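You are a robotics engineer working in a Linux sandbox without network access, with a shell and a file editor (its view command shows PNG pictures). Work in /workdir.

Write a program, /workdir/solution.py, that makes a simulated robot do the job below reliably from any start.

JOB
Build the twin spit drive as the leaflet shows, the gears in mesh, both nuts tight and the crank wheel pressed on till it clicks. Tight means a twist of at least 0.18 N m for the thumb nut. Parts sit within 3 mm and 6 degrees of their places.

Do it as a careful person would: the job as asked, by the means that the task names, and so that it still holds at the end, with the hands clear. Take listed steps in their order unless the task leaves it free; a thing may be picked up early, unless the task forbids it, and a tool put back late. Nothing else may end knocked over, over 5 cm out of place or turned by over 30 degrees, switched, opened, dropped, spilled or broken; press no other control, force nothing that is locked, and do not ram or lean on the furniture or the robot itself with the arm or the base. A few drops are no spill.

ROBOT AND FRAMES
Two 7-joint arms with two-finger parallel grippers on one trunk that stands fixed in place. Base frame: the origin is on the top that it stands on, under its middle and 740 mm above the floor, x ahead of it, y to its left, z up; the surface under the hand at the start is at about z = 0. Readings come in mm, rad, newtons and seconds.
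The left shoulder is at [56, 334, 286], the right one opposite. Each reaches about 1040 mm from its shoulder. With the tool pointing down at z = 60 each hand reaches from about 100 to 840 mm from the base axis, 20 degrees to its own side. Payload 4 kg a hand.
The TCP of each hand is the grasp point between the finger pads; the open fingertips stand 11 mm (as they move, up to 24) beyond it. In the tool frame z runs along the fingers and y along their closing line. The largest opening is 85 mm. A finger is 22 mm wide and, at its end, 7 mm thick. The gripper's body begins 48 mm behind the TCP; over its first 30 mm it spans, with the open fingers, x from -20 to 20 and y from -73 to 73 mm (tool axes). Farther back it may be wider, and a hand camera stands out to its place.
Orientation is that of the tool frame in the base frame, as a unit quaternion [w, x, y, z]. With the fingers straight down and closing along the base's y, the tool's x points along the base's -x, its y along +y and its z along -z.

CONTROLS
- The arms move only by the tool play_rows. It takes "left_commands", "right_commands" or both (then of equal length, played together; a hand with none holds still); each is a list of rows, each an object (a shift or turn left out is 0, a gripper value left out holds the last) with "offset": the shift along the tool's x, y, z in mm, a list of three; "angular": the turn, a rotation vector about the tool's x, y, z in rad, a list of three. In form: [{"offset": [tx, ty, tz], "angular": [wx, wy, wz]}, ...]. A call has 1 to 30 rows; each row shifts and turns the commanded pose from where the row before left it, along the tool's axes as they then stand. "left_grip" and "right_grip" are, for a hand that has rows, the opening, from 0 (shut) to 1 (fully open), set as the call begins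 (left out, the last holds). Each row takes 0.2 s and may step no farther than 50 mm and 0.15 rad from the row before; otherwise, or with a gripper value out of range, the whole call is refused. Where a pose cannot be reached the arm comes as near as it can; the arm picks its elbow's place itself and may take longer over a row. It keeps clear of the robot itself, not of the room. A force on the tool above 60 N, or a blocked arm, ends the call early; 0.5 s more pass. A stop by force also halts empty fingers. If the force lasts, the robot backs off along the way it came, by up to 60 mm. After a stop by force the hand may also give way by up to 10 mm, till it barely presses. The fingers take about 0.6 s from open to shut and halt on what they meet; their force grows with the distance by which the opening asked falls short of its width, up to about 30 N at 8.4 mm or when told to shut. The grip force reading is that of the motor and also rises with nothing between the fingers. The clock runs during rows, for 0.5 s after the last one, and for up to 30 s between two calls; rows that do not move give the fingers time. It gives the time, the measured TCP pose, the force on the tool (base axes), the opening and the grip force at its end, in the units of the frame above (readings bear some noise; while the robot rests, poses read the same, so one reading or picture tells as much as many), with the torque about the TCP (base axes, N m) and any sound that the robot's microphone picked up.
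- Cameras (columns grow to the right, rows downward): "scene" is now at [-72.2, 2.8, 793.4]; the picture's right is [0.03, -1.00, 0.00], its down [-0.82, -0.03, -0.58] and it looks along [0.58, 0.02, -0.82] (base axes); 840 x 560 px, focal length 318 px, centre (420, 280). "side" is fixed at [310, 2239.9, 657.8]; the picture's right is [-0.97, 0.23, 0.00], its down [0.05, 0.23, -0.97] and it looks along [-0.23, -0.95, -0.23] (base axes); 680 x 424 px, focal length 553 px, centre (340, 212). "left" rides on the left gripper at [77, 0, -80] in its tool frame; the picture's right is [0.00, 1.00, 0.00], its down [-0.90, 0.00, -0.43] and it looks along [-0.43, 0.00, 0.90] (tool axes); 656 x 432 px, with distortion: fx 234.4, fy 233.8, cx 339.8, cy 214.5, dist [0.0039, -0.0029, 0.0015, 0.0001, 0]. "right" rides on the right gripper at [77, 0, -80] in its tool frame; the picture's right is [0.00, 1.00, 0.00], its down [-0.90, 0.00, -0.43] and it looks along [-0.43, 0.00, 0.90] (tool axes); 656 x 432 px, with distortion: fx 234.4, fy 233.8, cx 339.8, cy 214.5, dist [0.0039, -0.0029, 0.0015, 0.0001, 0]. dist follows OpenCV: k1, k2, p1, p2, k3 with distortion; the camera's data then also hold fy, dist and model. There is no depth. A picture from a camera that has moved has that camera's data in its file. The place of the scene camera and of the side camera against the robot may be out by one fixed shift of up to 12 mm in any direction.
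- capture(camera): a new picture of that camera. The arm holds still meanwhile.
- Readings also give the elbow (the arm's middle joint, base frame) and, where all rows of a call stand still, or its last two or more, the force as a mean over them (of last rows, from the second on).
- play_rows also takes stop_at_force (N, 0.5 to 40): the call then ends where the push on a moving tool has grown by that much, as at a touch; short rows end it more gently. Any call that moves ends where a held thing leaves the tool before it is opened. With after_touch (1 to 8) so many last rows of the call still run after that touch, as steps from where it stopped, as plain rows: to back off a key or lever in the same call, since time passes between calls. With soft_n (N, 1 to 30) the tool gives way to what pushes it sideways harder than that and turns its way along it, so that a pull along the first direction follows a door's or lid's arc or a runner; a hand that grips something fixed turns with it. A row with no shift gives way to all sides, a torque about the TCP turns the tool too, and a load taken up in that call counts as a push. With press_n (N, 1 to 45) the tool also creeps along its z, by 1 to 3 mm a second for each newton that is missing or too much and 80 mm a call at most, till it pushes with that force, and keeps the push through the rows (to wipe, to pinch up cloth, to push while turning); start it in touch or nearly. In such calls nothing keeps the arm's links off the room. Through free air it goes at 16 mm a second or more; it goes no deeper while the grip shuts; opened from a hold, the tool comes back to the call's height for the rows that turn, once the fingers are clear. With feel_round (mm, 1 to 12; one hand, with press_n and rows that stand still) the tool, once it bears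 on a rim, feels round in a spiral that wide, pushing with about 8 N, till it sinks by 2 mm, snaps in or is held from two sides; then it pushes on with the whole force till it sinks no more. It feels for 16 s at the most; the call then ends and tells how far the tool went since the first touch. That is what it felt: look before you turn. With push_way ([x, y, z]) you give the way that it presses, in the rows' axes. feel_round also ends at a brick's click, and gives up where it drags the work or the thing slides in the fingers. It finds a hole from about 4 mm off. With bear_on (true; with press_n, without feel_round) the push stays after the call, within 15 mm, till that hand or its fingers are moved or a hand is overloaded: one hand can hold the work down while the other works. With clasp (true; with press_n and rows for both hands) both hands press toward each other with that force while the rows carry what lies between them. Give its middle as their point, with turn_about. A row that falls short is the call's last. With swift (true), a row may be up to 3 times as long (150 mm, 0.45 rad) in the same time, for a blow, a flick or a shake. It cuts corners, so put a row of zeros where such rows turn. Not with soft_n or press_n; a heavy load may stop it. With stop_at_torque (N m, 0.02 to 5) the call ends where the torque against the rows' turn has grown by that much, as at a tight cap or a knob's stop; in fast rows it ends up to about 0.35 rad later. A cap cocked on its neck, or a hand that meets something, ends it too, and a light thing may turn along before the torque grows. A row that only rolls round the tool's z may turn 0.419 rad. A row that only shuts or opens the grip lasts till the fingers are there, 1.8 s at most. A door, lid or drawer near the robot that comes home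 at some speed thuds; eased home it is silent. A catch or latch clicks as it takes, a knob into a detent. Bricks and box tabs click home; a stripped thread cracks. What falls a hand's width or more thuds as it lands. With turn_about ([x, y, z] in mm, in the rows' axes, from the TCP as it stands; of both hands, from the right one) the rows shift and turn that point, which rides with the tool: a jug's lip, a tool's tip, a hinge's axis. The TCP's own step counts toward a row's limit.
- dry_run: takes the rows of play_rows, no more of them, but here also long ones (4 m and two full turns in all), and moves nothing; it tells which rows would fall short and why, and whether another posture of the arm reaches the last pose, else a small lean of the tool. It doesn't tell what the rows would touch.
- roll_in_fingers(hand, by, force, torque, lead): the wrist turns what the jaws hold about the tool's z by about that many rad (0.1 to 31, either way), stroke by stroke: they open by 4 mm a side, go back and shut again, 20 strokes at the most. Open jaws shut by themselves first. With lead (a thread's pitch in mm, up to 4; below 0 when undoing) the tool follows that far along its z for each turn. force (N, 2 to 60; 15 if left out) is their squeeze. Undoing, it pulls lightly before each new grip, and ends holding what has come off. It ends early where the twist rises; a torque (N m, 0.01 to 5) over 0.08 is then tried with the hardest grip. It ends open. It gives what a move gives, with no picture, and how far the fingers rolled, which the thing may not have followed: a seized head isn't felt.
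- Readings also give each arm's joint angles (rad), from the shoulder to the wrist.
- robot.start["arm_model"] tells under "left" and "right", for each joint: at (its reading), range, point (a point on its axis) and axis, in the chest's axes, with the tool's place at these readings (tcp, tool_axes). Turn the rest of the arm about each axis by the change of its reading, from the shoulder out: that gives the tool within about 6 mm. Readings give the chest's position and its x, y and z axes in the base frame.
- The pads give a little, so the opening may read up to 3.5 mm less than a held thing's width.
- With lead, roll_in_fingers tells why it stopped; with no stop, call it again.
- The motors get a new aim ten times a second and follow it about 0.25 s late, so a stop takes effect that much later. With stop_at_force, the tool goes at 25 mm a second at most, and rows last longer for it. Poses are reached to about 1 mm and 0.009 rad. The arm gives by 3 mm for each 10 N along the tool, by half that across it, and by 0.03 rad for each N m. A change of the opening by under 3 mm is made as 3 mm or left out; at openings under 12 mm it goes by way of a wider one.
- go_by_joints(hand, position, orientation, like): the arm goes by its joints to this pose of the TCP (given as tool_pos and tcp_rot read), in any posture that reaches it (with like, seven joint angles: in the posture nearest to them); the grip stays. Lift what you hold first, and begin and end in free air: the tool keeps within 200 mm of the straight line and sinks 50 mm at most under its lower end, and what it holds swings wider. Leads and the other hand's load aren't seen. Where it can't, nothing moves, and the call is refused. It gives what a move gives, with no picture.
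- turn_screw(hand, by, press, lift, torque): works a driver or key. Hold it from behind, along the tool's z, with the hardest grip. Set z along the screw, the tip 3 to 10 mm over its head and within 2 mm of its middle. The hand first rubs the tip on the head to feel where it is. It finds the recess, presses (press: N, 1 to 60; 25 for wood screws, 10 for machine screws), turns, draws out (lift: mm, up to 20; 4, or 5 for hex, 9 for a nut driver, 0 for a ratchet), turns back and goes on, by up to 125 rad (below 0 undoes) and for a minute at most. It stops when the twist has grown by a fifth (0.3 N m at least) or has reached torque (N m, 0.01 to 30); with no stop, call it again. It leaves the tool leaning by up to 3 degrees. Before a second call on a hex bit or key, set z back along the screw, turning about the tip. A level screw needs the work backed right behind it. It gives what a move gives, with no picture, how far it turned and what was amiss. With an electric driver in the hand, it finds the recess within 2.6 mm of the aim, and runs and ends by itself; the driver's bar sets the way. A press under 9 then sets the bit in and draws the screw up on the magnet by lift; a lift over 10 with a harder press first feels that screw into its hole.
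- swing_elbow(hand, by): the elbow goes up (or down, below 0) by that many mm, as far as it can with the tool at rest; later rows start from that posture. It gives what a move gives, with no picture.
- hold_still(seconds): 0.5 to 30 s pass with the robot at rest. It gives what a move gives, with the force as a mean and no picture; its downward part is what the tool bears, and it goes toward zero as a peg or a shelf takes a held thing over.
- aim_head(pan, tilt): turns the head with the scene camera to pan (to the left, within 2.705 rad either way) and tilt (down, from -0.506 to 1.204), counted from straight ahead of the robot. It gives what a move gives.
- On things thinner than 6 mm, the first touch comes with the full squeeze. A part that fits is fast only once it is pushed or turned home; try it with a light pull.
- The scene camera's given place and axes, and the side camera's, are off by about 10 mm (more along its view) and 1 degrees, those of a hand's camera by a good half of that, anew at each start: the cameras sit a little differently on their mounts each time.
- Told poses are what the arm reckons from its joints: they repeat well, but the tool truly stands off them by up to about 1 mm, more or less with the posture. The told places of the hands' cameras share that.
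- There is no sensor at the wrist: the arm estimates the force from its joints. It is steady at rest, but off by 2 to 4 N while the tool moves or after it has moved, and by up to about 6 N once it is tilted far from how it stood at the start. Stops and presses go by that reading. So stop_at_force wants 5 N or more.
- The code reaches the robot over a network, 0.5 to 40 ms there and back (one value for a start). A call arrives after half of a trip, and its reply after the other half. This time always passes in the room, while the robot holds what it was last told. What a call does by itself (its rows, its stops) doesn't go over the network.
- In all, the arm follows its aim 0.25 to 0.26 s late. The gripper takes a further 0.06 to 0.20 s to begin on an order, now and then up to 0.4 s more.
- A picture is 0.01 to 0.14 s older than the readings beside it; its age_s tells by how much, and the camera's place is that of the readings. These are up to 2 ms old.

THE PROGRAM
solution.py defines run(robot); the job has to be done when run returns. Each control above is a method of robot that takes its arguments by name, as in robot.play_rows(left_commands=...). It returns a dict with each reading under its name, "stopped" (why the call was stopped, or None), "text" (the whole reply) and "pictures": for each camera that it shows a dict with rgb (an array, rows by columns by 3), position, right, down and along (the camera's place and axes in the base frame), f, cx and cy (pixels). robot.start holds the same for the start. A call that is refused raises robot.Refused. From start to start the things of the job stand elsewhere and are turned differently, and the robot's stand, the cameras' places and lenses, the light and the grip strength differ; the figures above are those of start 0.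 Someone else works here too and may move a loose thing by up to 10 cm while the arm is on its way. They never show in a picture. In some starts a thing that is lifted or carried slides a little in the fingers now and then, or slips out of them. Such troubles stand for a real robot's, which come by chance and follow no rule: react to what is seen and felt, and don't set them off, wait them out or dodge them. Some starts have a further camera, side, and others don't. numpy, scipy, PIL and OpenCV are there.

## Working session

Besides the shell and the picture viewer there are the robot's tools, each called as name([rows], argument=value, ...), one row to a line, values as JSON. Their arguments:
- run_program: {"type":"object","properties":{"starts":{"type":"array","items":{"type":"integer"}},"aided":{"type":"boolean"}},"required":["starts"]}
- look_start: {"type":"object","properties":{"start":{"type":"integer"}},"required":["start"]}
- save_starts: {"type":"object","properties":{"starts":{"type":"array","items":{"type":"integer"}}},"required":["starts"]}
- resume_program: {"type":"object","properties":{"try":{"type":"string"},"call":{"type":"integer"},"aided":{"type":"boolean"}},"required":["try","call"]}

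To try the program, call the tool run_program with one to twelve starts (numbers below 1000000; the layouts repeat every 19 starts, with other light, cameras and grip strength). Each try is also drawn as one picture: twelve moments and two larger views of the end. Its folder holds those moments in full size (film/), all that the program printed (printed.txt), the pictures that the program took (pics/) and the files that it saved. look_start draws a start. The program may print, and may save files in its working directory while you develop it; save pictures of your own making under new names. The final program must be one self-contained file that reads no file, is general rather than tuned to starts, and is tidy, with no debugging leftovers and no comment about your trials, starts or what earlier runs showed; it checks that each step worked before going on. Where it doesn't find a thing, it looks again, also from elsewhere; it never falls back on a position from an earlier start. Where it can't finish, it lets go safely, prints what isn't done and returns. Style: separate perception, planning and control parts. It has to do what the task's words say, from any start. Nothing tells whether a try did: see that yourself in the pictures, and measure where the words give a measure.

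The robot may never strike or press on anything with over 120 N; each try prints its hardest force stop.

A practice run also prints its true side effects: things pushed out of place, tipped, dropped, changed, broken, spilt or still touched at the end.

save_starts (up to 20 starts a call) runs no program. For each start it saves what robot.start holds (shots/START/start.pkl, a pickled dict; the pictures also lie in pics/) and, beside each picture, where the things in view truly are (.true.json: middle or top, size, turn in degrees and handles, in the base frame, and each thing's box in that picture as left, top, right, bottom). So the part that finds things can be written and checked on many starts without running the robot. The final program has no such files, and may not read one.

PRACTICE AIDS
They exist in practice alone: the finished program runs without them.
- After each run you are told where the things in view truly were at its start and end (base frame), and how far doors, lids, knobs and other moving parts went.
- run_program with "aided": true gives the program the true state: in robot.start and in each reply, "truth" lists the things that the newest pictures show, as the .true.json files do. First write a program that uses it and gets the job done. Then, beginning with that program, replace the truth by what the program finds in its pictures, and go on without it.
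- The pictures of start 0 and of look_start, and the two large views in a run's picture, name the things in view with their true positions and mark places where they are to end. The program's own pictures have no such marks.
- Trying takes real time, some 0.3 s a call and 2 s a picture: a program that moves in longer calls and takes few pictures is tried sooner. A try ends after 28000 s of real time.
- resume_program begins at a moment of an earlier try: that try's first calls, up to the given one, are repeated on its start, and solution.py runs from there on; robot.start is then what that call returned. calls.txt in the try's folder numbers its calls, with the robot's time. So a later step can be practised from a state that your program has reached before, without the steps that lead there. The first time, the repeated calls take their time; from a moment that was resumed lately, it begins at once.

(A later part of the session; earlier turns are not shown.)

```bash
cd /workdir && cat src/00_head.py src/10_geometry.py src/20_camera.py src/21_fit.py
```

```text
"""Builds the twin spit drive: gears, sleeves, bridge, thumb nuts and crank wheel, in the leaflet's order.

The file has five parts: geometry, perception, planning, control and the job itself.
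Lengths are in mm, angles in rad, forces in N; places are in the robot's base frame.
"""
import copy
import functools
import itertools
from dataclasses import dataclass, field

import cv2
import numpy as np
from scipy.sparse.csgraph import dijkstra
from scipy.spatial.distance import cdist
from scipy.spatial.transform import Rotation

HANDS = ("left", "right")
X, Y, Z = np.eye(3)


# ======================================================================================
# Geometry
# ======================================================================================

def unit(v):
    v = np.asarray(v, float)
    return v / np.maximum(norm(v), 1e-12)[..., None]


def norm(v):
    return np.sqrt(np.einsum("...i,...i", v, v))


def wrap(angle, period=2 * np.pi):
    """The angle nearest to zero that equals the given one up to whole periods."""
    return (angle + period / 2) % period - period / 2


def turn(vector):
    """Rotation matrix of a rotation vector."""
    return Rotation.from_rotvec(np.array(vector, float)).as_matrix()


def turn_vector(matrix):
    return Rotation.from_matrix(matrix).as_rotvec()


def turn_onto(a, b):
    """The smallest rotation that takes direction a to direction b."""
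    a, b = unit(a), unit(b)
    axis = np.cross(a, b)
    if norm(axis) < 1e-9:
        return np.eye(3) if a @ b > 0 else turn(np.pi * unit(np.cross(a, [0.6, 0.8, 0.01])))
    return turn(unit(axis) * np.arctan2(norm(axis), a @ b))


def heading(angle):
    return np.stack([np.cos(angle), np.sin(angle), np.zeros_like(angle, float)], -1)


def azimuth(v):
    return np.arctan2(v[..., 1], v[..., 0])


class Pose:
    """A rigid frame: its origin p and its axes as the columns of R."""

    def __init__(self, p=(0.0, 0.0, 0.0), R=None):
        self.p = np.array(p, float)
        self.R = np.eye(3) if R is None else np.array(R, float)

    def __matmul__(self, other):
        return Pose(self(other.p), self.R @ other.R)

    def __call__(self, points):
        return np.asarray(points, float) @ self.R.T + self.p

    def local(self, points):
        return (np.asarray(points, float) - self.p) @ self.R

    def inverse(self):
        return Pose(-self.p @ self.R, self.R.T)

    def shifted(self, by):
        return Pose(self.p + by, self.R)

    def raised(self, by):
        return self.shifted(Z * by)

    def at_height(self, z):
        return self.raised(z - self.p[2])

    def nudged(self, step):
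        """Shifted by step[:3] and turned by step[3:], both along its own axes."""
        return self @ Pose(step[:3], turn(step[3:6]))

    def spun(self, angle):
        return Pose(self.p, self.R @ turn(Z * angle))

    def spun_like(self, other, period=0.0):
        """Spun by whole periods, or by any angle if there is none, as near as can be to another frame's turn."""
        angle = azimuth((self.R.T @ turn_onto(other.axis, self.axis) @ other.R)[:, 0])
        return self.spun(angle - (wrap(angle, period) if period else 0.0))

    def towards(self, other, share):
        return Pose(self.p + share * (other.p - self.p), self.R @ turn(share * turn_vector(self.R.T @ other.R)))

    def gap(self, other):
        """Distance and angle to another frame."""
        return norm(other.p - self.p), norm(turn_vector(self.R.T @ other.R))

    @property
    def axis(self):
        return self.R[:, 2]

    @property
    def tilt(self):
        return float(np.arccos(np.clip(self.R[2, 2], -1, 1)))

    @property
    def yaw(self):
        return float(azimuth(self.R[:, 0]))


def pointing_down(yaw, pitch=0.0):
    """Tool axes for fingers that point down. The camera sits opposite to the yaw's direction;
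    a positive pitch leans the hand away from the camera, which lifts the camera."""
    return turn(Z * yaw) @ turn(Y * pitch) @ np.diag([-1.0, 1.0, -1.0])


# ======================================================================================
# Perception: cameras and the fitting of shapes to edges
# ======================================================================================

FULL_OPENING = 85.0
CAMERA_MOUNT = Pose([77, 0, -80], turn(Y * -0.4451) @ turn(Z * np.pi / 2))


def fingertip(opening):
    """How far the fingertips stand beyond the TCP: they swing on links as they close."""
    return 57.15 * np.sqrt(1 - (opening / 114.3 - 0.103) ** 2) - 32.85


def finger_boxes(opening):
    """Pads, finger links and knuckles as boxes (low corner, high corner) in the tool frame."""
    half, tip = opening / 2, fingertip(opening)
    one = [((-11, half, tip - 38), (11, half + 7.5, tip)),
           ((-8, half + 7, tip - 38), (8, half + 10, tip - 17)),
           ((-14, half + 2, tip - 70), (14, half + 22, tip - 36)),
           ((-20, max(0.0, half - 18), -60), (20, half + 33, tip - 52))]
    return one + [((lo[0], -hi[1], lo[2]), (hi[0], -lo[1], hi[2])) for lo, hi in one]


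def box_corners(low, high):
    return np.array(np.meshgrid(*zip(low, high)), float).reshape(3, -1).T


class Lens:
    """How a camera truly sits against its told place, and how it renders the table's wood."""

    def __init__(self):
        self.error = np.zeros(6)
        self.calibrated = False
        self.woods = []

    def learn_wood(self, rgb):
        r, g, b = np.moveaxis(rgb[::4, ::4].astype(float) + 1, 2, 0)
        warm = (r > 150) & (g / r > 0.72) & (g / r < 0.97) & (b / g > 0.55) & (b / g < 0.82)
        if warm.any():
            self.woods.append(rgb[::4, ::4][warm & (g >= np.percentile(g[warm], 40))])

    @property
    def wood(self):
        return np.median(np.concatenate(self.woods + [[[225, 195, 145]]]), 0).astype(np.float32)


class View:
    """One picture with its camera's data. A hand's picture knows the opening of its fingers."""

    def __init__(self, picture, lens, opening=None):
        self.rgb = np.ascontiguousarray(picture["rgb"])
        self.told = Pose(picture["position"], np.column_stack([picture[k] for k in ("right", "down", "along")]))
        self.focal = np.array([picture["f"], picture.get("fy", picture["f"])])
        self.middle = np.array([picture["cx"], picture["cy"]])
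        self.dist = np.array(picture.get("dist", np.zeros(5)), float)
        self.lens, self.opening, self.screens = lens, opening, []
        self._cache = {}
        if len(lens.woods) < 5:
            lens.learn_wood(self.rgb)

    def _kept(self, key, make):
        if key not in self._cache:
            self._cache[key] = make()
        return self._cache[key]

    @property
    def pose(self):
        return self._kept(("pose", self.lens.error.tobytes()), lambda: self.told.nudged(self.lens.error))

    @property
    def tool(self):
        return self.told @ CAMERA_MOUNT.inverse()

    def project(self, points, pose=None):
        seen = (pose or self.pose).local(points)
        depth = np.maximum(seen[..., 2], 1.0)
        x, y = np.clip(seen[..., 0] / depth, -3, 3), np.clip(seen[..., 1] / depth, -3, 3)
        k1, k2, p1, p2, k3 = self.dist
        r2 = np.minimum(x * x + y * y, 3.2)
        gain = 1 + r2 * (k1 + r2 * (k2 + r2 * k3))
        bent = [x * gain + 2 * p1 * x * y + p2 * (r2 + 2 * x * x), y * gain + p1 * (r2 + 2 * y * y) + 2 * p2 * x * y]
        return np.where(seen[..., 2:] > 1, np.stack(bent, -1) * self.focal + self.middle, -1e3)

    def scale(self, point):
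        """Pixels for a millimetre at that point."""
        return self.focal[0] / max(self.pose.local(point)[2], 1.0)

    @property
    def clear(self):
        """1 for each pixel that neither the hand's own fingers nor the screens cover."""
        return self._kept(("clear", self.lens.calibrated, self.lens.error.tobytes()), self._find_clear)

    def _find_clear(self):
        boxes = [] if self.opening is None else finger_boxes(self.opening) + [((-24, -45, -60), (24, 45, -44))]
        covered = self.cover([self.tool(box_corners(*box)) for box in boxes] + self.screens, 2 if self.lens.calibrated else 12)
        covered[[0, 1, -2, -1]] = covered[:, [0, 1, -2, -1]] = 1
        return 1 - covered

    def shows(self, points):
        return sample(self.clear, self.project(points), cv2.INTER_NEAREST) > 0

    @property
    def slopes(self):
        """Colour gradients along the rows and the columns, raised where the picture is dark."""
        return self._kept("slopes", lambda: self._find_slopes(0.7))

    @property
    def grain(self):
        """The broad edges: the products xx, xy and yy of the blurred gradients, scaled to at most 1."""
        def products():
            dx, dy = self._find_slopes(1.2)
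            tensor = cv2.GaussianBlur(np.dstack([(dx * dx).sum(2), (dx * dy).sum(2), (dy * dy).sum(2)]), (0, 0), 0.8)
            return tensor / (tensor[..., :1] + tensor[..., 2:] + 5.0 ** 2)
        return self._kept("grain", products)

    def _find_slopes(self, blur):
        smooth = cv2.GaussianBlur(self.rgb.astype(np.float32), (0, 0), blur)
        gain = 10 / np.sqrt(cv2.GaussianBlur(smooth.max(2), (0, 0), 6) + 12)[..., None]
        return [cv2.Scharr(smooth, cv2.CV_32F, *order) / 32 * gain for order in ((1, 0), (0, 1))]

    @property
    def colours(self):
        """For each named colour, how well each pixel suits it, from 0 to 1."""
        return self._kept("colours", lambda: name_colours(self.rgb, self.lens.wood))

    def cover(self, solids, grow=0):
        """1 for each pixel that one of these convex sets of points covers."""
        covered = np.zeros(self.rgb.shape[:2], np.uint8)
        for corners in solids:
            ahead = corners[self.pose.local(corners)[:, 2] > 5]
            if len(ahead) > 2:
                cv2.fillConvexPoly(covered, cv2.convexHull(np.round(self.project(ahead)).astype(np.int32)), 1)
        return cv2.dilate(covered, np.ones((2 * grow + 1,) * 2, np.uint8))

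    def without_fingers(self):
        """The same view with the fingers treated as part of the scene."""
        twin = copy.copy(self)
        twin.opening, twin._cache = None, {"slopes": self.slopes}
        return twin

    def behind(self, things):
        """The same view with what these things cover left out."""
        twin = copy.copy(self)
        twin.screens, twin._cache = [solid for thing in things for solid in thing.solids], {"slopes": self.slopes}
        return twin

    def would_show(self, tool, points):
        """Which points this hand's camera would see with the tool elsewhere."""
        return self.shows(self.tool(tool.local(points)))

    def tinted(self, colour):
        """The same view with nothing in it but the patches of one colour."""
        twin = copy.copy(self)
        twin.rgb = cv2.GaussianBlur(np.dstack([self.colours[colour] * 120] * 3), (0, 0), 1.0)
        twin._cache = {}
        return twin


def ramp(value, zero, one):
    return np.clip((value - zero) / (one - zero), 0, 1)


def name_colours(rgb, wood):
    """Colours are judged against the table's wood, which takes out the light and the camera's cast."""
    smooth = cv2.GaussianBlur(rgb.astype(np.float32), (0, 0), 0.8)
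    logs = np.log((smooth + 6) / (wood + 6))
    glare = ramp(smooth[..., 1], wood[1], 250)
    red = (logs[..., 0] - logs[..., 1]) * (1 - glare)
    blue = logs[..., 2] - logs[..., 1] - 0.08 * glare
    light = np.exp(logs.max(2))
    lit = ramp(light, 0.1, 0.2)
    grey = ramp(blue - 0.3 * red, 0.06, 0.13) * ramp(blue - red, 0.85, 0.65) * ramp(np.abs(red + 0.03), 0.27, 0.18)
    return {
        "blue": ramp(blue, 0.3, 0.42) * ramp(red, -0.2, -0.32) * ramp(light, 0.2, 0.4),
        "green": ramp(red, -0.16, -0.26) * ramp(blue + 0.35 * red, 0.18, 0.08) * ramp(blue, -0.5, -0.3) * lit,
        "red": ramp(red, 0.3, 0.45) * ramp(blue + 0.4 * red, -0.1, 0.1) * lit,
        "yellow": ramp(blue + ramp(light, 0.7, 0.25) * 0.45, -0.25, -0.5) * ramp(red, 0.42, 0.3) * lit,
        "white": grey * ramp(light, 0.45, 0.7),
        "black": np.maximum(ramp(light, 0.36, 0.2), grey * ramp(light, 0.9, 0.7)),
        "wood": (ramp(np.abs(red), 0.2, 0.12) * ramp(blue - 0.3 * red, 0.13, 0.06) * ramp(blue, -0.55, -0.35)
                 * ramp(light, 0.3, 0.5))}


def sample(image, pixels, how=cv2.INTER_LINEAR):
    """The image's values at these pixels, zero outside it."""
    flat = np.asarray(pixels, np.float32).reshape(-1, 2)
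    padded = np.concatenate([flat, np.zeros((-len(flat) % 256 or 256, 2), np.float32)]).reshape(-1, 256, 2)
    values = cv2.remap(image, padded, None, how).reshape(-1, *image.shape[2:])[:len(flat)]
    return values.reshape(pixels.shape[:-1] + image.shape[2:])


class Prism:
    """A star-shaped outline drawn up from one height to another, or a hole of that shape."""

    def __init__(self, outline, low, high, centre=(0, 0), hole=False, ends="low high", fine=False, square=False):
        """ends: which rims show as edges. fine: its side lines don't. square: the outline is a rectangle."""
        self.outline = np.array(outline, float)
        self.low, self.high, self.centre = low, high, np.array(centre, float)
        self.hole, self.ends, self.fine, self.square = hole, ends, fine, square
        self.tangents = unit(np.roll(self.outline, -1, 0) - np.roll(self.outline, 1, 0))
        self.normals = self.tangents[:, ::-1] * [1, -1]
        self.angles, self.radii = azimuth(self.outline), norm(self.outline)

    @classmethod
    def round(cls, radius, low, high, lobes=0, depth=0.0, spacing=1.5, **more):
        angles = np.linspace(0, 2 * np.pi, 4 * lobes or int(max(6.3 * radius, 30) / spacing), endpoint=False)
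        radii = radius - depth * (1 - np.cos(lobes * angles)) / 2
        return cls(heading(angles)[:, :2] * radii[:, None], low, high, **more)

    @classmethod
    def block(cls, length, width, low, high, spacing=5, **more):
        corners = np.array([[1, -1], [1, 1], [-1, 1], [-1, -1], [1, -1]]) * [length / 2, width / 2]
        sides = [np.linspace(a, b, int(norm(b - a) / spacing) + 1, endpoint=False) for a, b in zip(corners, corners[1:])]
        return cls(np.concatenate(sides), low, high, square=True, **more)

    def distance(self, points):
        """Signed distance from the box or the cylinder round the prism."""
        flat = points[..., :2] - self.centre
        wide = np.abs(flat) - self.outline.max(0) if self.square else norm(flat)[..., None] - self.radii.max()
        beyond = np.concatenate([wide, np.abs(points[..., 2:] - (self.low + self.high) / 2) - (self.high - self.low) / 2], -1)
        return norm(np.maximum(beyond, 0)) + np.minimum(beyond.max(-1), 0)

    def holds(self, points, slack=0.0):
        inside = self.distance(points) < slack
        if not self.square:
            flat = points[inside][:, :2] - self.centre
            inside[inside] = norm(flat) < np.interp(azimuth(flat), self.angles, self.radii, period=2 * np.pi) + slack
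        return inside

    def corners(self):
        flat = self.outline + self.centre
        return np.concatenate([np.column_stack([flat, np.full(len(flat), z)]) for z in (self.low, self.high)])

    def edges(self, eye):
        """Points and directions of the rims and side lines that face an eye."""
        flat = self.outline + self.centre
        facing = ((eye[:2] - flat) * self.normals).sum(1) > 0
        points, tangents = [np.zeros((0, 3))], [np.zeros((0, 3))]
        for end, z, open_to_eye in (("low", self.low, eye[2] < self.low), ("high", self.high, eye[2] > self.high)):
            keep = (facing & (not self.hole)) | open_to_eye
            if end in self.ends:
                points.append(np.column_stack([flat[keep], np.full(keep.sum(), z)]))
                tangents.append(np.column_stack([self.tangents[keep], np.zeros(keep.sum())]))
        if not self.hole and not self.fine:
            heights = np.arange(self.low + 1.5, self.high - 1, 1.5)
            for i in np.flatnonzero(facing != np.roll(facing, 1)):
                points.append(np.column_stack([np.tile((flat[i] + flat[i - 1]) / 2, (len(heights), 1)), heights]))
                tangents.append(np.tile(Z, (len(heights), 1)))
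        return np.concatenate(points), np.concatenate(tangents)


class Shape:
    """A thing made of prisms, in its own frame with z up from its foot."""

    def __init__(self, *prisms):
        self.prisms = prisms
        self.solids, self.holes = [p for p in prisms if not p.hole], [p for p in prisms if p.hole]
        self.corners = np.concatenate([p.corners() for p in self.solids])

    def distance(self, points):
        return np.min([p.distance(points) for p in self.solids], 0)

    def holds(self, points, slack=0.0):
        inside = np.any([p.holds(points, slack) for p in self.solids], 0)
        for hole in self.holes:
            inside &= ~hole.holds(points, -slack)
        return inside

    def edges(self, eye):
        points, tangents = (np.concatenate(a) for a in zip(*(p.edges(eye) for p in self.prisms)))
        sight = points[:, None] + unit(eye - points)[:, None] * np.geomspace(1.5, 70, 18)[:, None]
        free = ~self.holds(sight, -0.3).any(1)
        return points[free], tangents[free]


class Wires:
    """Straight edges that are always in view."""

    def __init__(self, segments):
        lines = [np.linspace(a, b, int(norm(b - a)) + 1) for a, b in np.array(segments, float)]
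        self.points = np.concatenate(lines)
        self.tangents = np.concatenate([np.tile(unit(line[1] - line[0]), (len(line), 1)) for line in lines])

    def edges(self, _eye):
        return self.points, self.tangents


@dataclass
class Matches:
    """Points of a shape, with the edges that one view shows near them."""
    view: View
    points: np.ndarray
    pixels: np.ndarray
    normals: np.ndarray
    weights: np.ndarray

    def misses(self, pose, camera=None):
        return ((self.view.project(pose(self.points), camera) - self.pixels) * self.normals).sum(1)


def drawn_edges(view, shape, pose):
    """The points of a shape's edges that a view should show, with their pixels and the ways along and across."""
    points, tangents = shape.edges(pose.local(view.pose.p))
    keep = view.shows(pose(points))
    points, tangents = points[keep], tangents[keep]
    pixels = view.project(pose(points))
    along = unit(view.project(pose(points + 0.2 * tangents)) - pixels)
    return points, pixels, along, along[:, ::-1] * [1, -1]


def match_edges(view, shape, pose, reach):
    """Searches across each visible edge of the shape, up to reach pixels, for an edge in the picture."""
    points, pixels, along, normals = drawn_edges(view, shape, pose)
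    steps = np.arange(-reach - 0.5, reach + 0.6, 0.5)
    line = pixels[:, None] + steps[:, None] * normals[:, None]
    dx, dy = (sample(slope, line, cv2.INTER_CUBIC) for slope in view.slopes)
    across, lengthwise = (norm(dx * d[:, :1, None] + dy * d[:, 1:, None]) for d in (normals, along))
    strength = np.maximum(across - lengthwise, 0)[:, 1:-1]
    peak = (across[:, 1:-1] >= across[:, 2:]) & (across[:, 1:-1] > across[:, :-2])
    best = np.argmax(peak * np.sqrt(strength) * np.exp(-(steps[1:-1] / reach) ** 2), 1)
    rows = np.arange(len(points))
    before, at, after = (across[rows, best + k] for k in range(3))
    offset = steps[best + 1] + 0.25 * (before - after) / np.minimum(before - 2 * at + after, -1e-6)
    strength = (peak * strength)[rows, best]
    weights = strength ** 2 / (strength ** 2 + 4.0 ** 2)
    return Matches(view, points, pixels + np.clip(offset, -reach, reach)[:, None] * normals, normals, weights)


def descend(residuals, start, weights, tolerance, prior, rounds=3):
    """Robust Gauss-Newton steps; prior gives residuals that are never discounted."""
    x = np.array(start, float)
    for _ in range(rounds):
        r, p = residuals(x), prior(x)
        tries = x + 1e-4 * np.eye(len(x))
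        J = np.column_stack([residuals(t) - r for t in tries]) / 1e-4
        K = np.column_stack([prior(t) - p for t in tries]) / 1e-4
        w = weights / (1 + (r / tolerance) ** 2) ** 2
        H = J.T @ (J * w[:, None]) + K.T @ K + 1e-6 * np.eye(len(x))
        x -= np.linalg.solve(H, J.T @ (w * r) + K.T @ p)
    return x


def agreement(matches, pose, tolerance=1.0):
    """The share of a shape's visible edges that the pictures bear out."""
    values = [m.weights * np.exp(-(m.misses(pose) / tolerance) ** 2) for m in matches]
    return float(np.concatenate(values).sum() / max(sum(map(len, values)), 25))


def fit_shape(views, shape, pose, give, reaches=(3, 3, 2, 2), about=None):
    """Moves a shape onto its edges in the views. give: how far it may shift along and turn about the axes
    of a frame, which is its own unless one is given. Returns the pose and its agreement."""
    about, give = about or pose, np.array(give, float)
    free, within = np.eye(6)[give > 0], about.inverse() @ pose
    step = np.zeros(len(free))
    for reach in reaches:
        matches = [match_edges(v, shape, pose, reach) for v in views]

        def misses(x):
            moved = about.nudged(x @ free) @ within
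            return np.concatenate([m.misses(moved) for m in matches])

        step = descend(misses, step, np.concatenate([m.weights for m in matches]), 0.6 * reach,
                       lambda x: x / give[give > 0], rounds=2)
        pose = about.nudged(step @ free) @ within
    return pose, agreement(matches, pose)
```

```bash
cd /workdir && cat src/22_things.py src/23_overview.py
```

```text
# ======================================================================================
# Perception: the things of the job
# ======================================================================================

PLATE_TOP, PIN_TOP, STUD_TOP, SHAFT_TOP, BOARD_TOP = 15.0, 36.6, 60.0, 65.0, 10.0
DRIVE_PIN = (0.0, -4.0)
SPIT_PINS = ((78.6, -4.0), (-78.6, -4.0))
IDLER_PINS = ((39.3, 20.0), (-39.3, 20.0))
STUDS = ((124.0, -4.0), (-124.0, -4.0))


def toothed_disc(count, root, tip):
    flank = np.column_stack([np.linspace(root + 0.6, tip - 0.3, 4), [2.2, 2.15, 1.7, 0.7]])
    gap = root * heading(2 * np.pi / count * np.array([0.4, 0.6]))[:, :2]
    tooth = np.concatenate([flank * [1, -1], [[tip, 0]], flank[::-1], gap])
    outline = [tooth @ turn(Z * 2 * np.pi * k / count)[:2, :2].T for k in range(count)]
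    return Prism(np.concatenate(outline), 0.5, 9.3, fine=True)


def bore(radius, height, centre=(0, 0)):
    return Prism.round(radius, 0, height, centre=centre, hole=True)


def post(radius, low, high, centre):
    """A small upright of which only the top shows clearly."""
    return Prism.round(radius, low, high, centre=centre, ends="high", fine=True)


def unseen(prism):
    prism.ends, prism.fine = "", True
    return prism


@dataclass(eq=False)
class Kind:
    """A kind of thing: its shape, its look, and how the fingers take it."""
    name: str
    shape: Shape
    colours: dict = field(default_factory=dict)     # what each colour within its outline counts for
    count: int = 1
    period: float = 0.0                             # the turn after which it looks the same; 0 if it is round
    width: float = 0.0                              # across the place where it is gripped
    grip_top: float = 0.0                           # where that place ends
    grip_levels: tuple = ()                         # how far down the fingertips may reach on it, best first
    reversible: bool = False                        # whether it is the same upside down

    @property
    def height(self):
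        return self.shape.corners[:, 2].max()

    @property
    def radius(self):
        return norm(self.shape.corners[:, :2]).max()

    @property
    def flip(self):
        return Pose(Z * self.height, turn(X * np.pi))

    @property
    def teeth(self):
        return round(2 * np.pi / self.period) if 0 < self.period < 1 else 0

    def rough(self):
        """Its shape without teeth and knobs, which is the same all round."""
        return Shape(*[Prism.round(p.radii.mean(), p.low, p.high, hole=p.hole, ends=p.ends, fine=p.fine, spacing=3)
                       for p in self.shape.prisms if not p.centre.any()])

    @property
    def body(self):
        """The middle of its widest piece."""
        return Z * (self.shape.solids[0].low + self.shape.solids[0].high) / 2

    def suits(self, view):
        """How well each pixel of a view suits its colours."""
        return np.minimum(sum(share * view.colours[name] for name, share in self.colours.items()), 1)


PLATE_OUTLINE = Shape(Prism.block(289.0, 103.6, 6.0, 13.2, fine=True))
PLATE = Kind("plate", Shape(
    *PLATE_OUTLINE.prisms, unseen(Prism.block(285, 99.6, 0, PLATE_TOP - 0.5)),
    post(9.0, 13, 14.8, DRIVE_PIN),
    *[post(2.35, 13, PIN_TOP, pin) for pin in (DRIVE_PIN, *SPIT_PINS, *IDLER_PINS)],
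    *[unseen(Prism.round(4.0, 13, PIN_TOP - 4, centre=pin)) for pin in (DRIVE_PIN, *SPIT_PINS, *IDLER_PINS)],
    *[post(3.0, 13, STUD_TOP, stud) for stud in STUDS],
    *[unseen(Prism.round(4.0, 13, STUD_TOP - 1.5, centre=stud)) for stud in STUDS],
    *[post(3.2, 13, 15.0, (x, y)) for x in (-134.3, 134.3) for y in (-42, 42)]))
GEAR_BOARD = Kind("gear board", Shape(
    Prism.block(262, 190, 0, 8.8, fine=True, ends="high"), unseen(Prism.block(259, 187, 0, BOARD_TOP)),
    *[post(2.6, 8, 18, peg) for peg in ((-45.5, 49), (45.5, 49), (-92, -50), (0, -50), (92, -50))]))
BRIDGE_BOARD = Kind("bridge board", Shape(
    Prism.block(270, 190, 0, 8.8, fine=True, ends="high"), unseen(Prism.block(267, 187, 0, BOARD_TOP)),
    *[post(2.6, 8, 18, peg) for peg in ((-87.3, -5), (-33.3, -5), (-87.3, -56.7), (-33.3, -56.7), (45, -34.3))],
    *[Prism.block(10, 56, 8, 20, spacing=3, centre=(x, 58), fine=True, ends="high") for x in (-101, 101)]))

RED = {"red": 1}
GOLD = {"yellow": 1, "wood": 0.7}
BRASS = {"yellow": 1, "wood": 0.7, "white": 0.5}
DARK = {"black": 1, "white": 0.5}
PALE = {"white": 1, "wood": 0.8}
DRIVE_GEAR = Kind("drive gear", Shape(
    toothed_disc(16, 23.7, 30.6), Prism.round(11, 9.3, 36.2), Prism.round(5, 36.2, 46.5, ends=""),
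    post(3.4, 46, 49.6, (0, 0))),
    RED, 1, np.pi / 8, 22.0, 36, (13, 18, 23))
SPIT_GEAR = Kind("spit gear", Shape(
    toothed_disc(16, 23.7, 30.8), Prism.round(11, 9.3, 39.2), bore(4.25, 40.7)),
    PALE, 2, np.pi / 8, 22.0, 39, (13, 18, 23))
IDLER = Kind("idler gear", Shape(
    toothed_disc(10, 13.3, 20.3), Prism.round(8.6, 9.3, 22.7), bore(4.25, 24.2)),
    GOLD, 2, np.pi / 5, 17.2, 23, (11.8, 14))
SLEEVE = Kind("spacer sleeve", Shape(Prism.round(9, 0, 25.1), bore(5.3, 25.1)), DARK, 2, 0.0, 18.0, 25, (7, 11, 3), True)
BRIDGE = Kind("bearing bridge", Shape(
    Prism.block(276.6, 42.3, 0, 8, fine=True, ends="high"),
    *[bore(11.85, 8, (x, 0)) for x in (-78.6, 0, 78.6)], *[bore(4.67, 8, (x, 0)) for x in (-124, 124)]),
    PALE, 1, np.pi, 42.3, 8, (-4, -1.5), True)
NUT = Kind("thumb nut", Shape(Prism.round(13.8, 4, 14), Prism.round(7.5, 0, 4, ends="low"), bore(3.95, 14)),
           BRASS, 2, 0.0, 27.6, 14, (4, 2.5, 6))
CRANK = Kind("crank wheel", Shape(
    Prism.round(25.8, 0, 12.3, lobes=14, depth=1.3, fine=True), bore(5.0, 12.3),
    Prism.round(5.8, 12.3, 32.5, centre=(17, 0))),
    DARK, 1, 2 * np.pi, 51.9, 12.3, (2.5, 4.5))
BOARD_PARTS = {GEAR_BOARD: (DRIVE_GEAR, SPIT_GEAR, IDLER), BRIDGE_BOARD: (BRIDGE, CRANK, NUT, SLEEVE)}

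LEAFLET_SHEET = np.array([[-210, -96.5, 0], [210, -96.5, 0], [210, 56.5, 265], [-210, 56.5, 265]])


def pad_edges(opening, outline_only):
    """The edges of both finger pads that the hand's camera sees, in the tool frame."""
    edges = [((11, 6.95, -12), (11, 6.95, -4)), ((-10.35, 0, -34), (-10.35, 0, -6)),
             ((-6, 0, 0), (6, 0, 0)), ((10.5, 1.5, -2.1), (10.5, 6, -2.1))]
    if not outline_only:
        edges += [((11, 1.92, -35), (11, 1.92, -5)), ((11, 2, -37), (11, 6, -37)), ((-8, 0, -37.4), (8, 0, -37.4))]
    edges = np.array(edges) + [0, opening / 2, fingertip(opening)]
    return Wires(np.concatenate([edges, edges * [1, -1, 1]]))


@dataclass(eq=False)
class Thing:
    kind: Kind
    pose: Pose
    fitted: bool = False

    @property
    def centre(self):
        return self.pose(self.kind.body)

    @property
    def corners(self):
        return self.pose(self.kind.shape.corners)

    @property
    def solids(self):
        return [self.pose(prism.corners()) for prism in self.kind.shape.solids]

    def distance(self, points):
        return self.kind.shape.distance(self.pose.local(points))


def leaflet_distance(pose, points):
    """A lower bound of the distance from the leaflet and its stand."""
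    x, y, z = np.moveaxis(pose.local(points), -1, 0)
    front = np.max([0.5 * z - 0.866 * (y + 96.5), z - 265, 0.989 * (y - 96.5) + 0.149 * z,
                    0.707 * (z + y - 321.5), 0.87 * (z - 265) - 0.5 * (y - 56.5)], 0)
    return np.where(front > 0, np.hypot(front, np.maximum(np.abs(x) - 210, 0)), np.maximum(front, np.abs(x) - 210))


# ======================================================================================
# Perception: the lay of the table, and the hand cameras' true places
# ======================================================================================

class TopMap:
    """A grid on a level plane, onto which pictures are laid."""

    def __init__(self, low, high, cell, z):
        self.cell = cell
        xs, ys = (np.arange(a, b, cell) for a, b in zip(low, high))
        self.points = np.stack(np.meshgrid(xs, ys, [z], indexing="ij"), -1)[:, :, 0].astype(float)

    def within(self, points):
        """1 for each cell inside the outline of the points."""
        cells = np.round((points - self.points[0, 0])[:, 1::-1] / self.cell).astype(np.int32)
        return cv2.fillConvexPoly(np.zeros(self.points.shape[:2], np.uint8), cv2.convexHull(cells), 1)

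    def blend(self, views, paint):
        """The mean of paint(view) over the views, trusting the nearer ones more; 0 where none looks."""
        total, trust = np.zeros(self.points.shape[:2], np.float32), 1e-3
        for view in views:
            pixels = view.project(self.points)
            weight = sample(view.clear, pixels, cv2.INTER_NEAREST) * (400 / norm(self.points - view.pose.p)) ** 3
            total, trust = total + weight * sample(paint(view), pixels), trust + weight
        return (total / trust).astype(np.float32)

    def rectangles(self, inside, outside, size, count):
        """The best places of a rectangle by the mean of one map within it and of another just round it."""
        reach = int(np.hypot(*size) / 2 / self.cell) + 8
        offsets = np.stack(np.meshgrid(*[np.arange(-reach, reach + 1) * self.cell] * 2, indexing="ij"), -1)
        yaws, scores = np.radians(np.arange(0, 180, 4)), []
        for yaw in yaws:
            beyond = (np.abs(offsets @ turn(Z * yaw)[:2, :2]) - np.array(size) / 2).max(-1)
            parts = zip((inside, outside), (beyond < 0, (beyond > 0) & (beyond < 22)), (0.7, 0.3))
            scores.append(sum(cv2.filter2D(layer, -1, (share * mask / mask.sum()).astype(np.float32),
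                                           borderType=cv2.BORDER_CONSTANT) for layer, mask, share in parts))
        best, turned, found = np.max(scores, 0), np.argmax(scores, 0), []
        for _ in range(count):
            at = np.unravel_index(best.argmax(), best.shape)
            found.append((Pose(self.points[at] * [1, 1, 0], turn(Z * yaws[turned[at]])), float(best[at])))
            best[norm(self.points - self.points[at]) < 200] = -1
        return found


def table_map(z):
    return TopMap((-250, -850), (1150, 850), 5, z)


def spot_plate(views):
    """The rough place of the green plate, up to half a turn, or None."""
    grid = table_map(13)
    green, wood, white = (grid.blend(views, lambda v: v.colours[name]) for name in ("green", "wood", "white"))
    pose, score = grid.rectangles(green - wood, wood - green - white, (289, 104), 1)[0]
    return pose if score > 0.45 else None


def spot_boards(views):
    """The rough places of the blue boards, up to half a turn."""
    grid = table_map(9)
    blue, wood = (grid.blend(views, lambda v: v.colours[name]) for name in ("blue", "wood"))
    return [pose for pose, score in grid.rectangles(blue - wood, wood - blue, (266, 190), 2) if score > 0.3]


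def spot_leaflet(views, plate):
    """The leaflet's place by where paper shows and where it ends, or None."""
    across, up = (a.ravel() for a in np.meshgrid(np.linspace(-0.07, 1.07, 25), np.linspace(-0.12, 1.0, 15)))
    corner, right, _, top = LEAFLET_SHEET
    points = corner + across[:, None] * (right - corner) + up[:, None] * (top - corner)
    on_sheet = (across > 0) & (across < 1) & (up > 0)
    points[:, 2] = np.abs(points[:, 2]) * (up > 0)
    layers = []
    for view in views:
        c = view.colours
        paper = cv2.GaussianBlur(c["white"] - np.maximum(c["wood"], c["blue"]), (0, 0), 2) * view.clear
        layers.append((view, np.minimum(paper, 0.5 * np.abs(paper)).astype(np.float32)))

    def score(places):
        x, y, yaw = (a[:, None] for a in places.T)
        flat = np.stack([x + np.cos(yaw) * points[:, 0] - np.sin(yaw) * points[:, 1],
                         y + np.sin(yaw) * points[:, 0] + np.cos(yaw) * points[:, 1], 0 * x + points[:, 2]], -1)
        values = sum(sample(paper, view.project(flat)) * min(1, 600 / norm(view.pose.p - plate.p)) ** 2
                     for view, paper in layers)
        return values[:, on_sheet].sum(1) - 0.5 * values[:, ~on_sheet].sum(1)

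    bearing, far, skew = (a.ravel() for a in np.meshgrid(
        np.radians(np.arange(0, 360, 8)), np.arange(180, 480, 40), np.radians(np.arange(-60, 61, 12))))
    places = np.column_stack([(plate.p + far[:, None] * heading(bearing))[:, :2], bearing - np.pi / 2 + skew])
    steps = np.stack(np.meshgrid(*[[-1, 0, 1]] * 3), -1).reshape(-1, 3)
    for size in (20, 20, 10, 10, 5, 5, 2.5, 2.5):
        best = places[np.argsort(-score(places))[:4]]
        places = np.unique((best[:, None] + steps * [size, size, size / 200]).reshape(-1, 3), axis=0)
    scores = score(places)
    x, y, yaw = places[scores.argmax()]
    return Pose([x, y, 0], turn(Z * yaw)) if scores.max() > 0.2 * on_sheet.sum() else None


def better_half_turn(views, shape, pose, give, **more):
    return max((fit_shape(views, shape, pose.spun(a), give, **more) for a in (0, np.pi)), key=lambda fit: fit[1])


def read_board(views, pose):
    """Which board lies near a rough place, and how, by its outline and its pegs."""
    pose = min(spot_boards(views) + [pose.shifted(60 * Z)], key=lambda spot: norm(spot.p - pose.p)).at_height(0)
    fits = []
    for kind in BOARD_PARTS:
        outline, pegs = Shape(kind.shape.prisms[0]), Shape(*kind.shape.prisms[2:7])
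        placed_at, _ = fit_shape([v.tinted("blue") for v in views], outline, pose, [20, 20, 0, 0, 0, 0.2], (14, 8, 4))
        placed_at, _ = fit_shape(views, outline, placed_at, [2, 2, 0, 0, 0, 0.02], (3, 2))
        for way in (placed_at, placed_at.spun(np.pi)):
            fits.append((agreement([match_edges(v, pegs, way, 2) for v in views], way, 1.5), Thing(kind, way)))
    return max(fits, key=lambda fit: fit[0])[1]


def calibrate(views, plate):
    """Finds how a hand's camera truly sits from its views of the bare plate and of its own open fingers.
    Returns the plate's pose and how well the views bear it out."""
    lens, spread = views[0].lens, np.array([30, 30, 0.2, 10, 10, 15, 0.02, 0.02, 0.02])
    lens.calibrated, lens.error = False, np.zeros(6)
    bare = [v.without_fingers() for v in views]
    stages = [([v.tinted("green") for v in views], PLATE_OUTLINE, [v.tinted("black") for v in bare], (28, 18, 12, 7, 4)),
              (views, PLATE.shape, bare, (3, 2, 2, 2))]
    for plate_views, shape, pad_views, reaches in stages:
        if shape is PLATE.shape:
            lens.calibrated = True
            plate, _ = better_half_turn(views, shape, plate, [1, 1, 0, 0, 0, 0.01], reaches=(3, 2))
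        for reach in reaches:
            matches = [match_edges(v, shape, plate, reach) for v in plate_views]
            pads = [match_edges(twin, pad_edges(v.opening, not lens.calibrated), v.tool, reach)
                    for v, twin in zip(views, pad_views)]

            def misses(x):
                moved = plate.shifted([x[0], x[1], 0]).spun(x[2])
                return np.concatenate([m.misses(moved, m.view.told.nudged(x[3:])) for m in matches]
                                      + [m.misses(m.view.tool, m.view.told.nudged(x[3:])) for m in pads])

            weights = np.concatenate([m.weights for m in matches + pads])
            x = descend(misses, np.r_[0, 0, 0, lens.error], weights, 0.5 * reach, lambda x: x / spread)
            plate, lens.error = plate.shifted([x[0], x[1], 0]).spun(x[2]), x[3:]
    return plate, min(agreement(matches, plate), agreement(pads[:1], views[0].tool))
```

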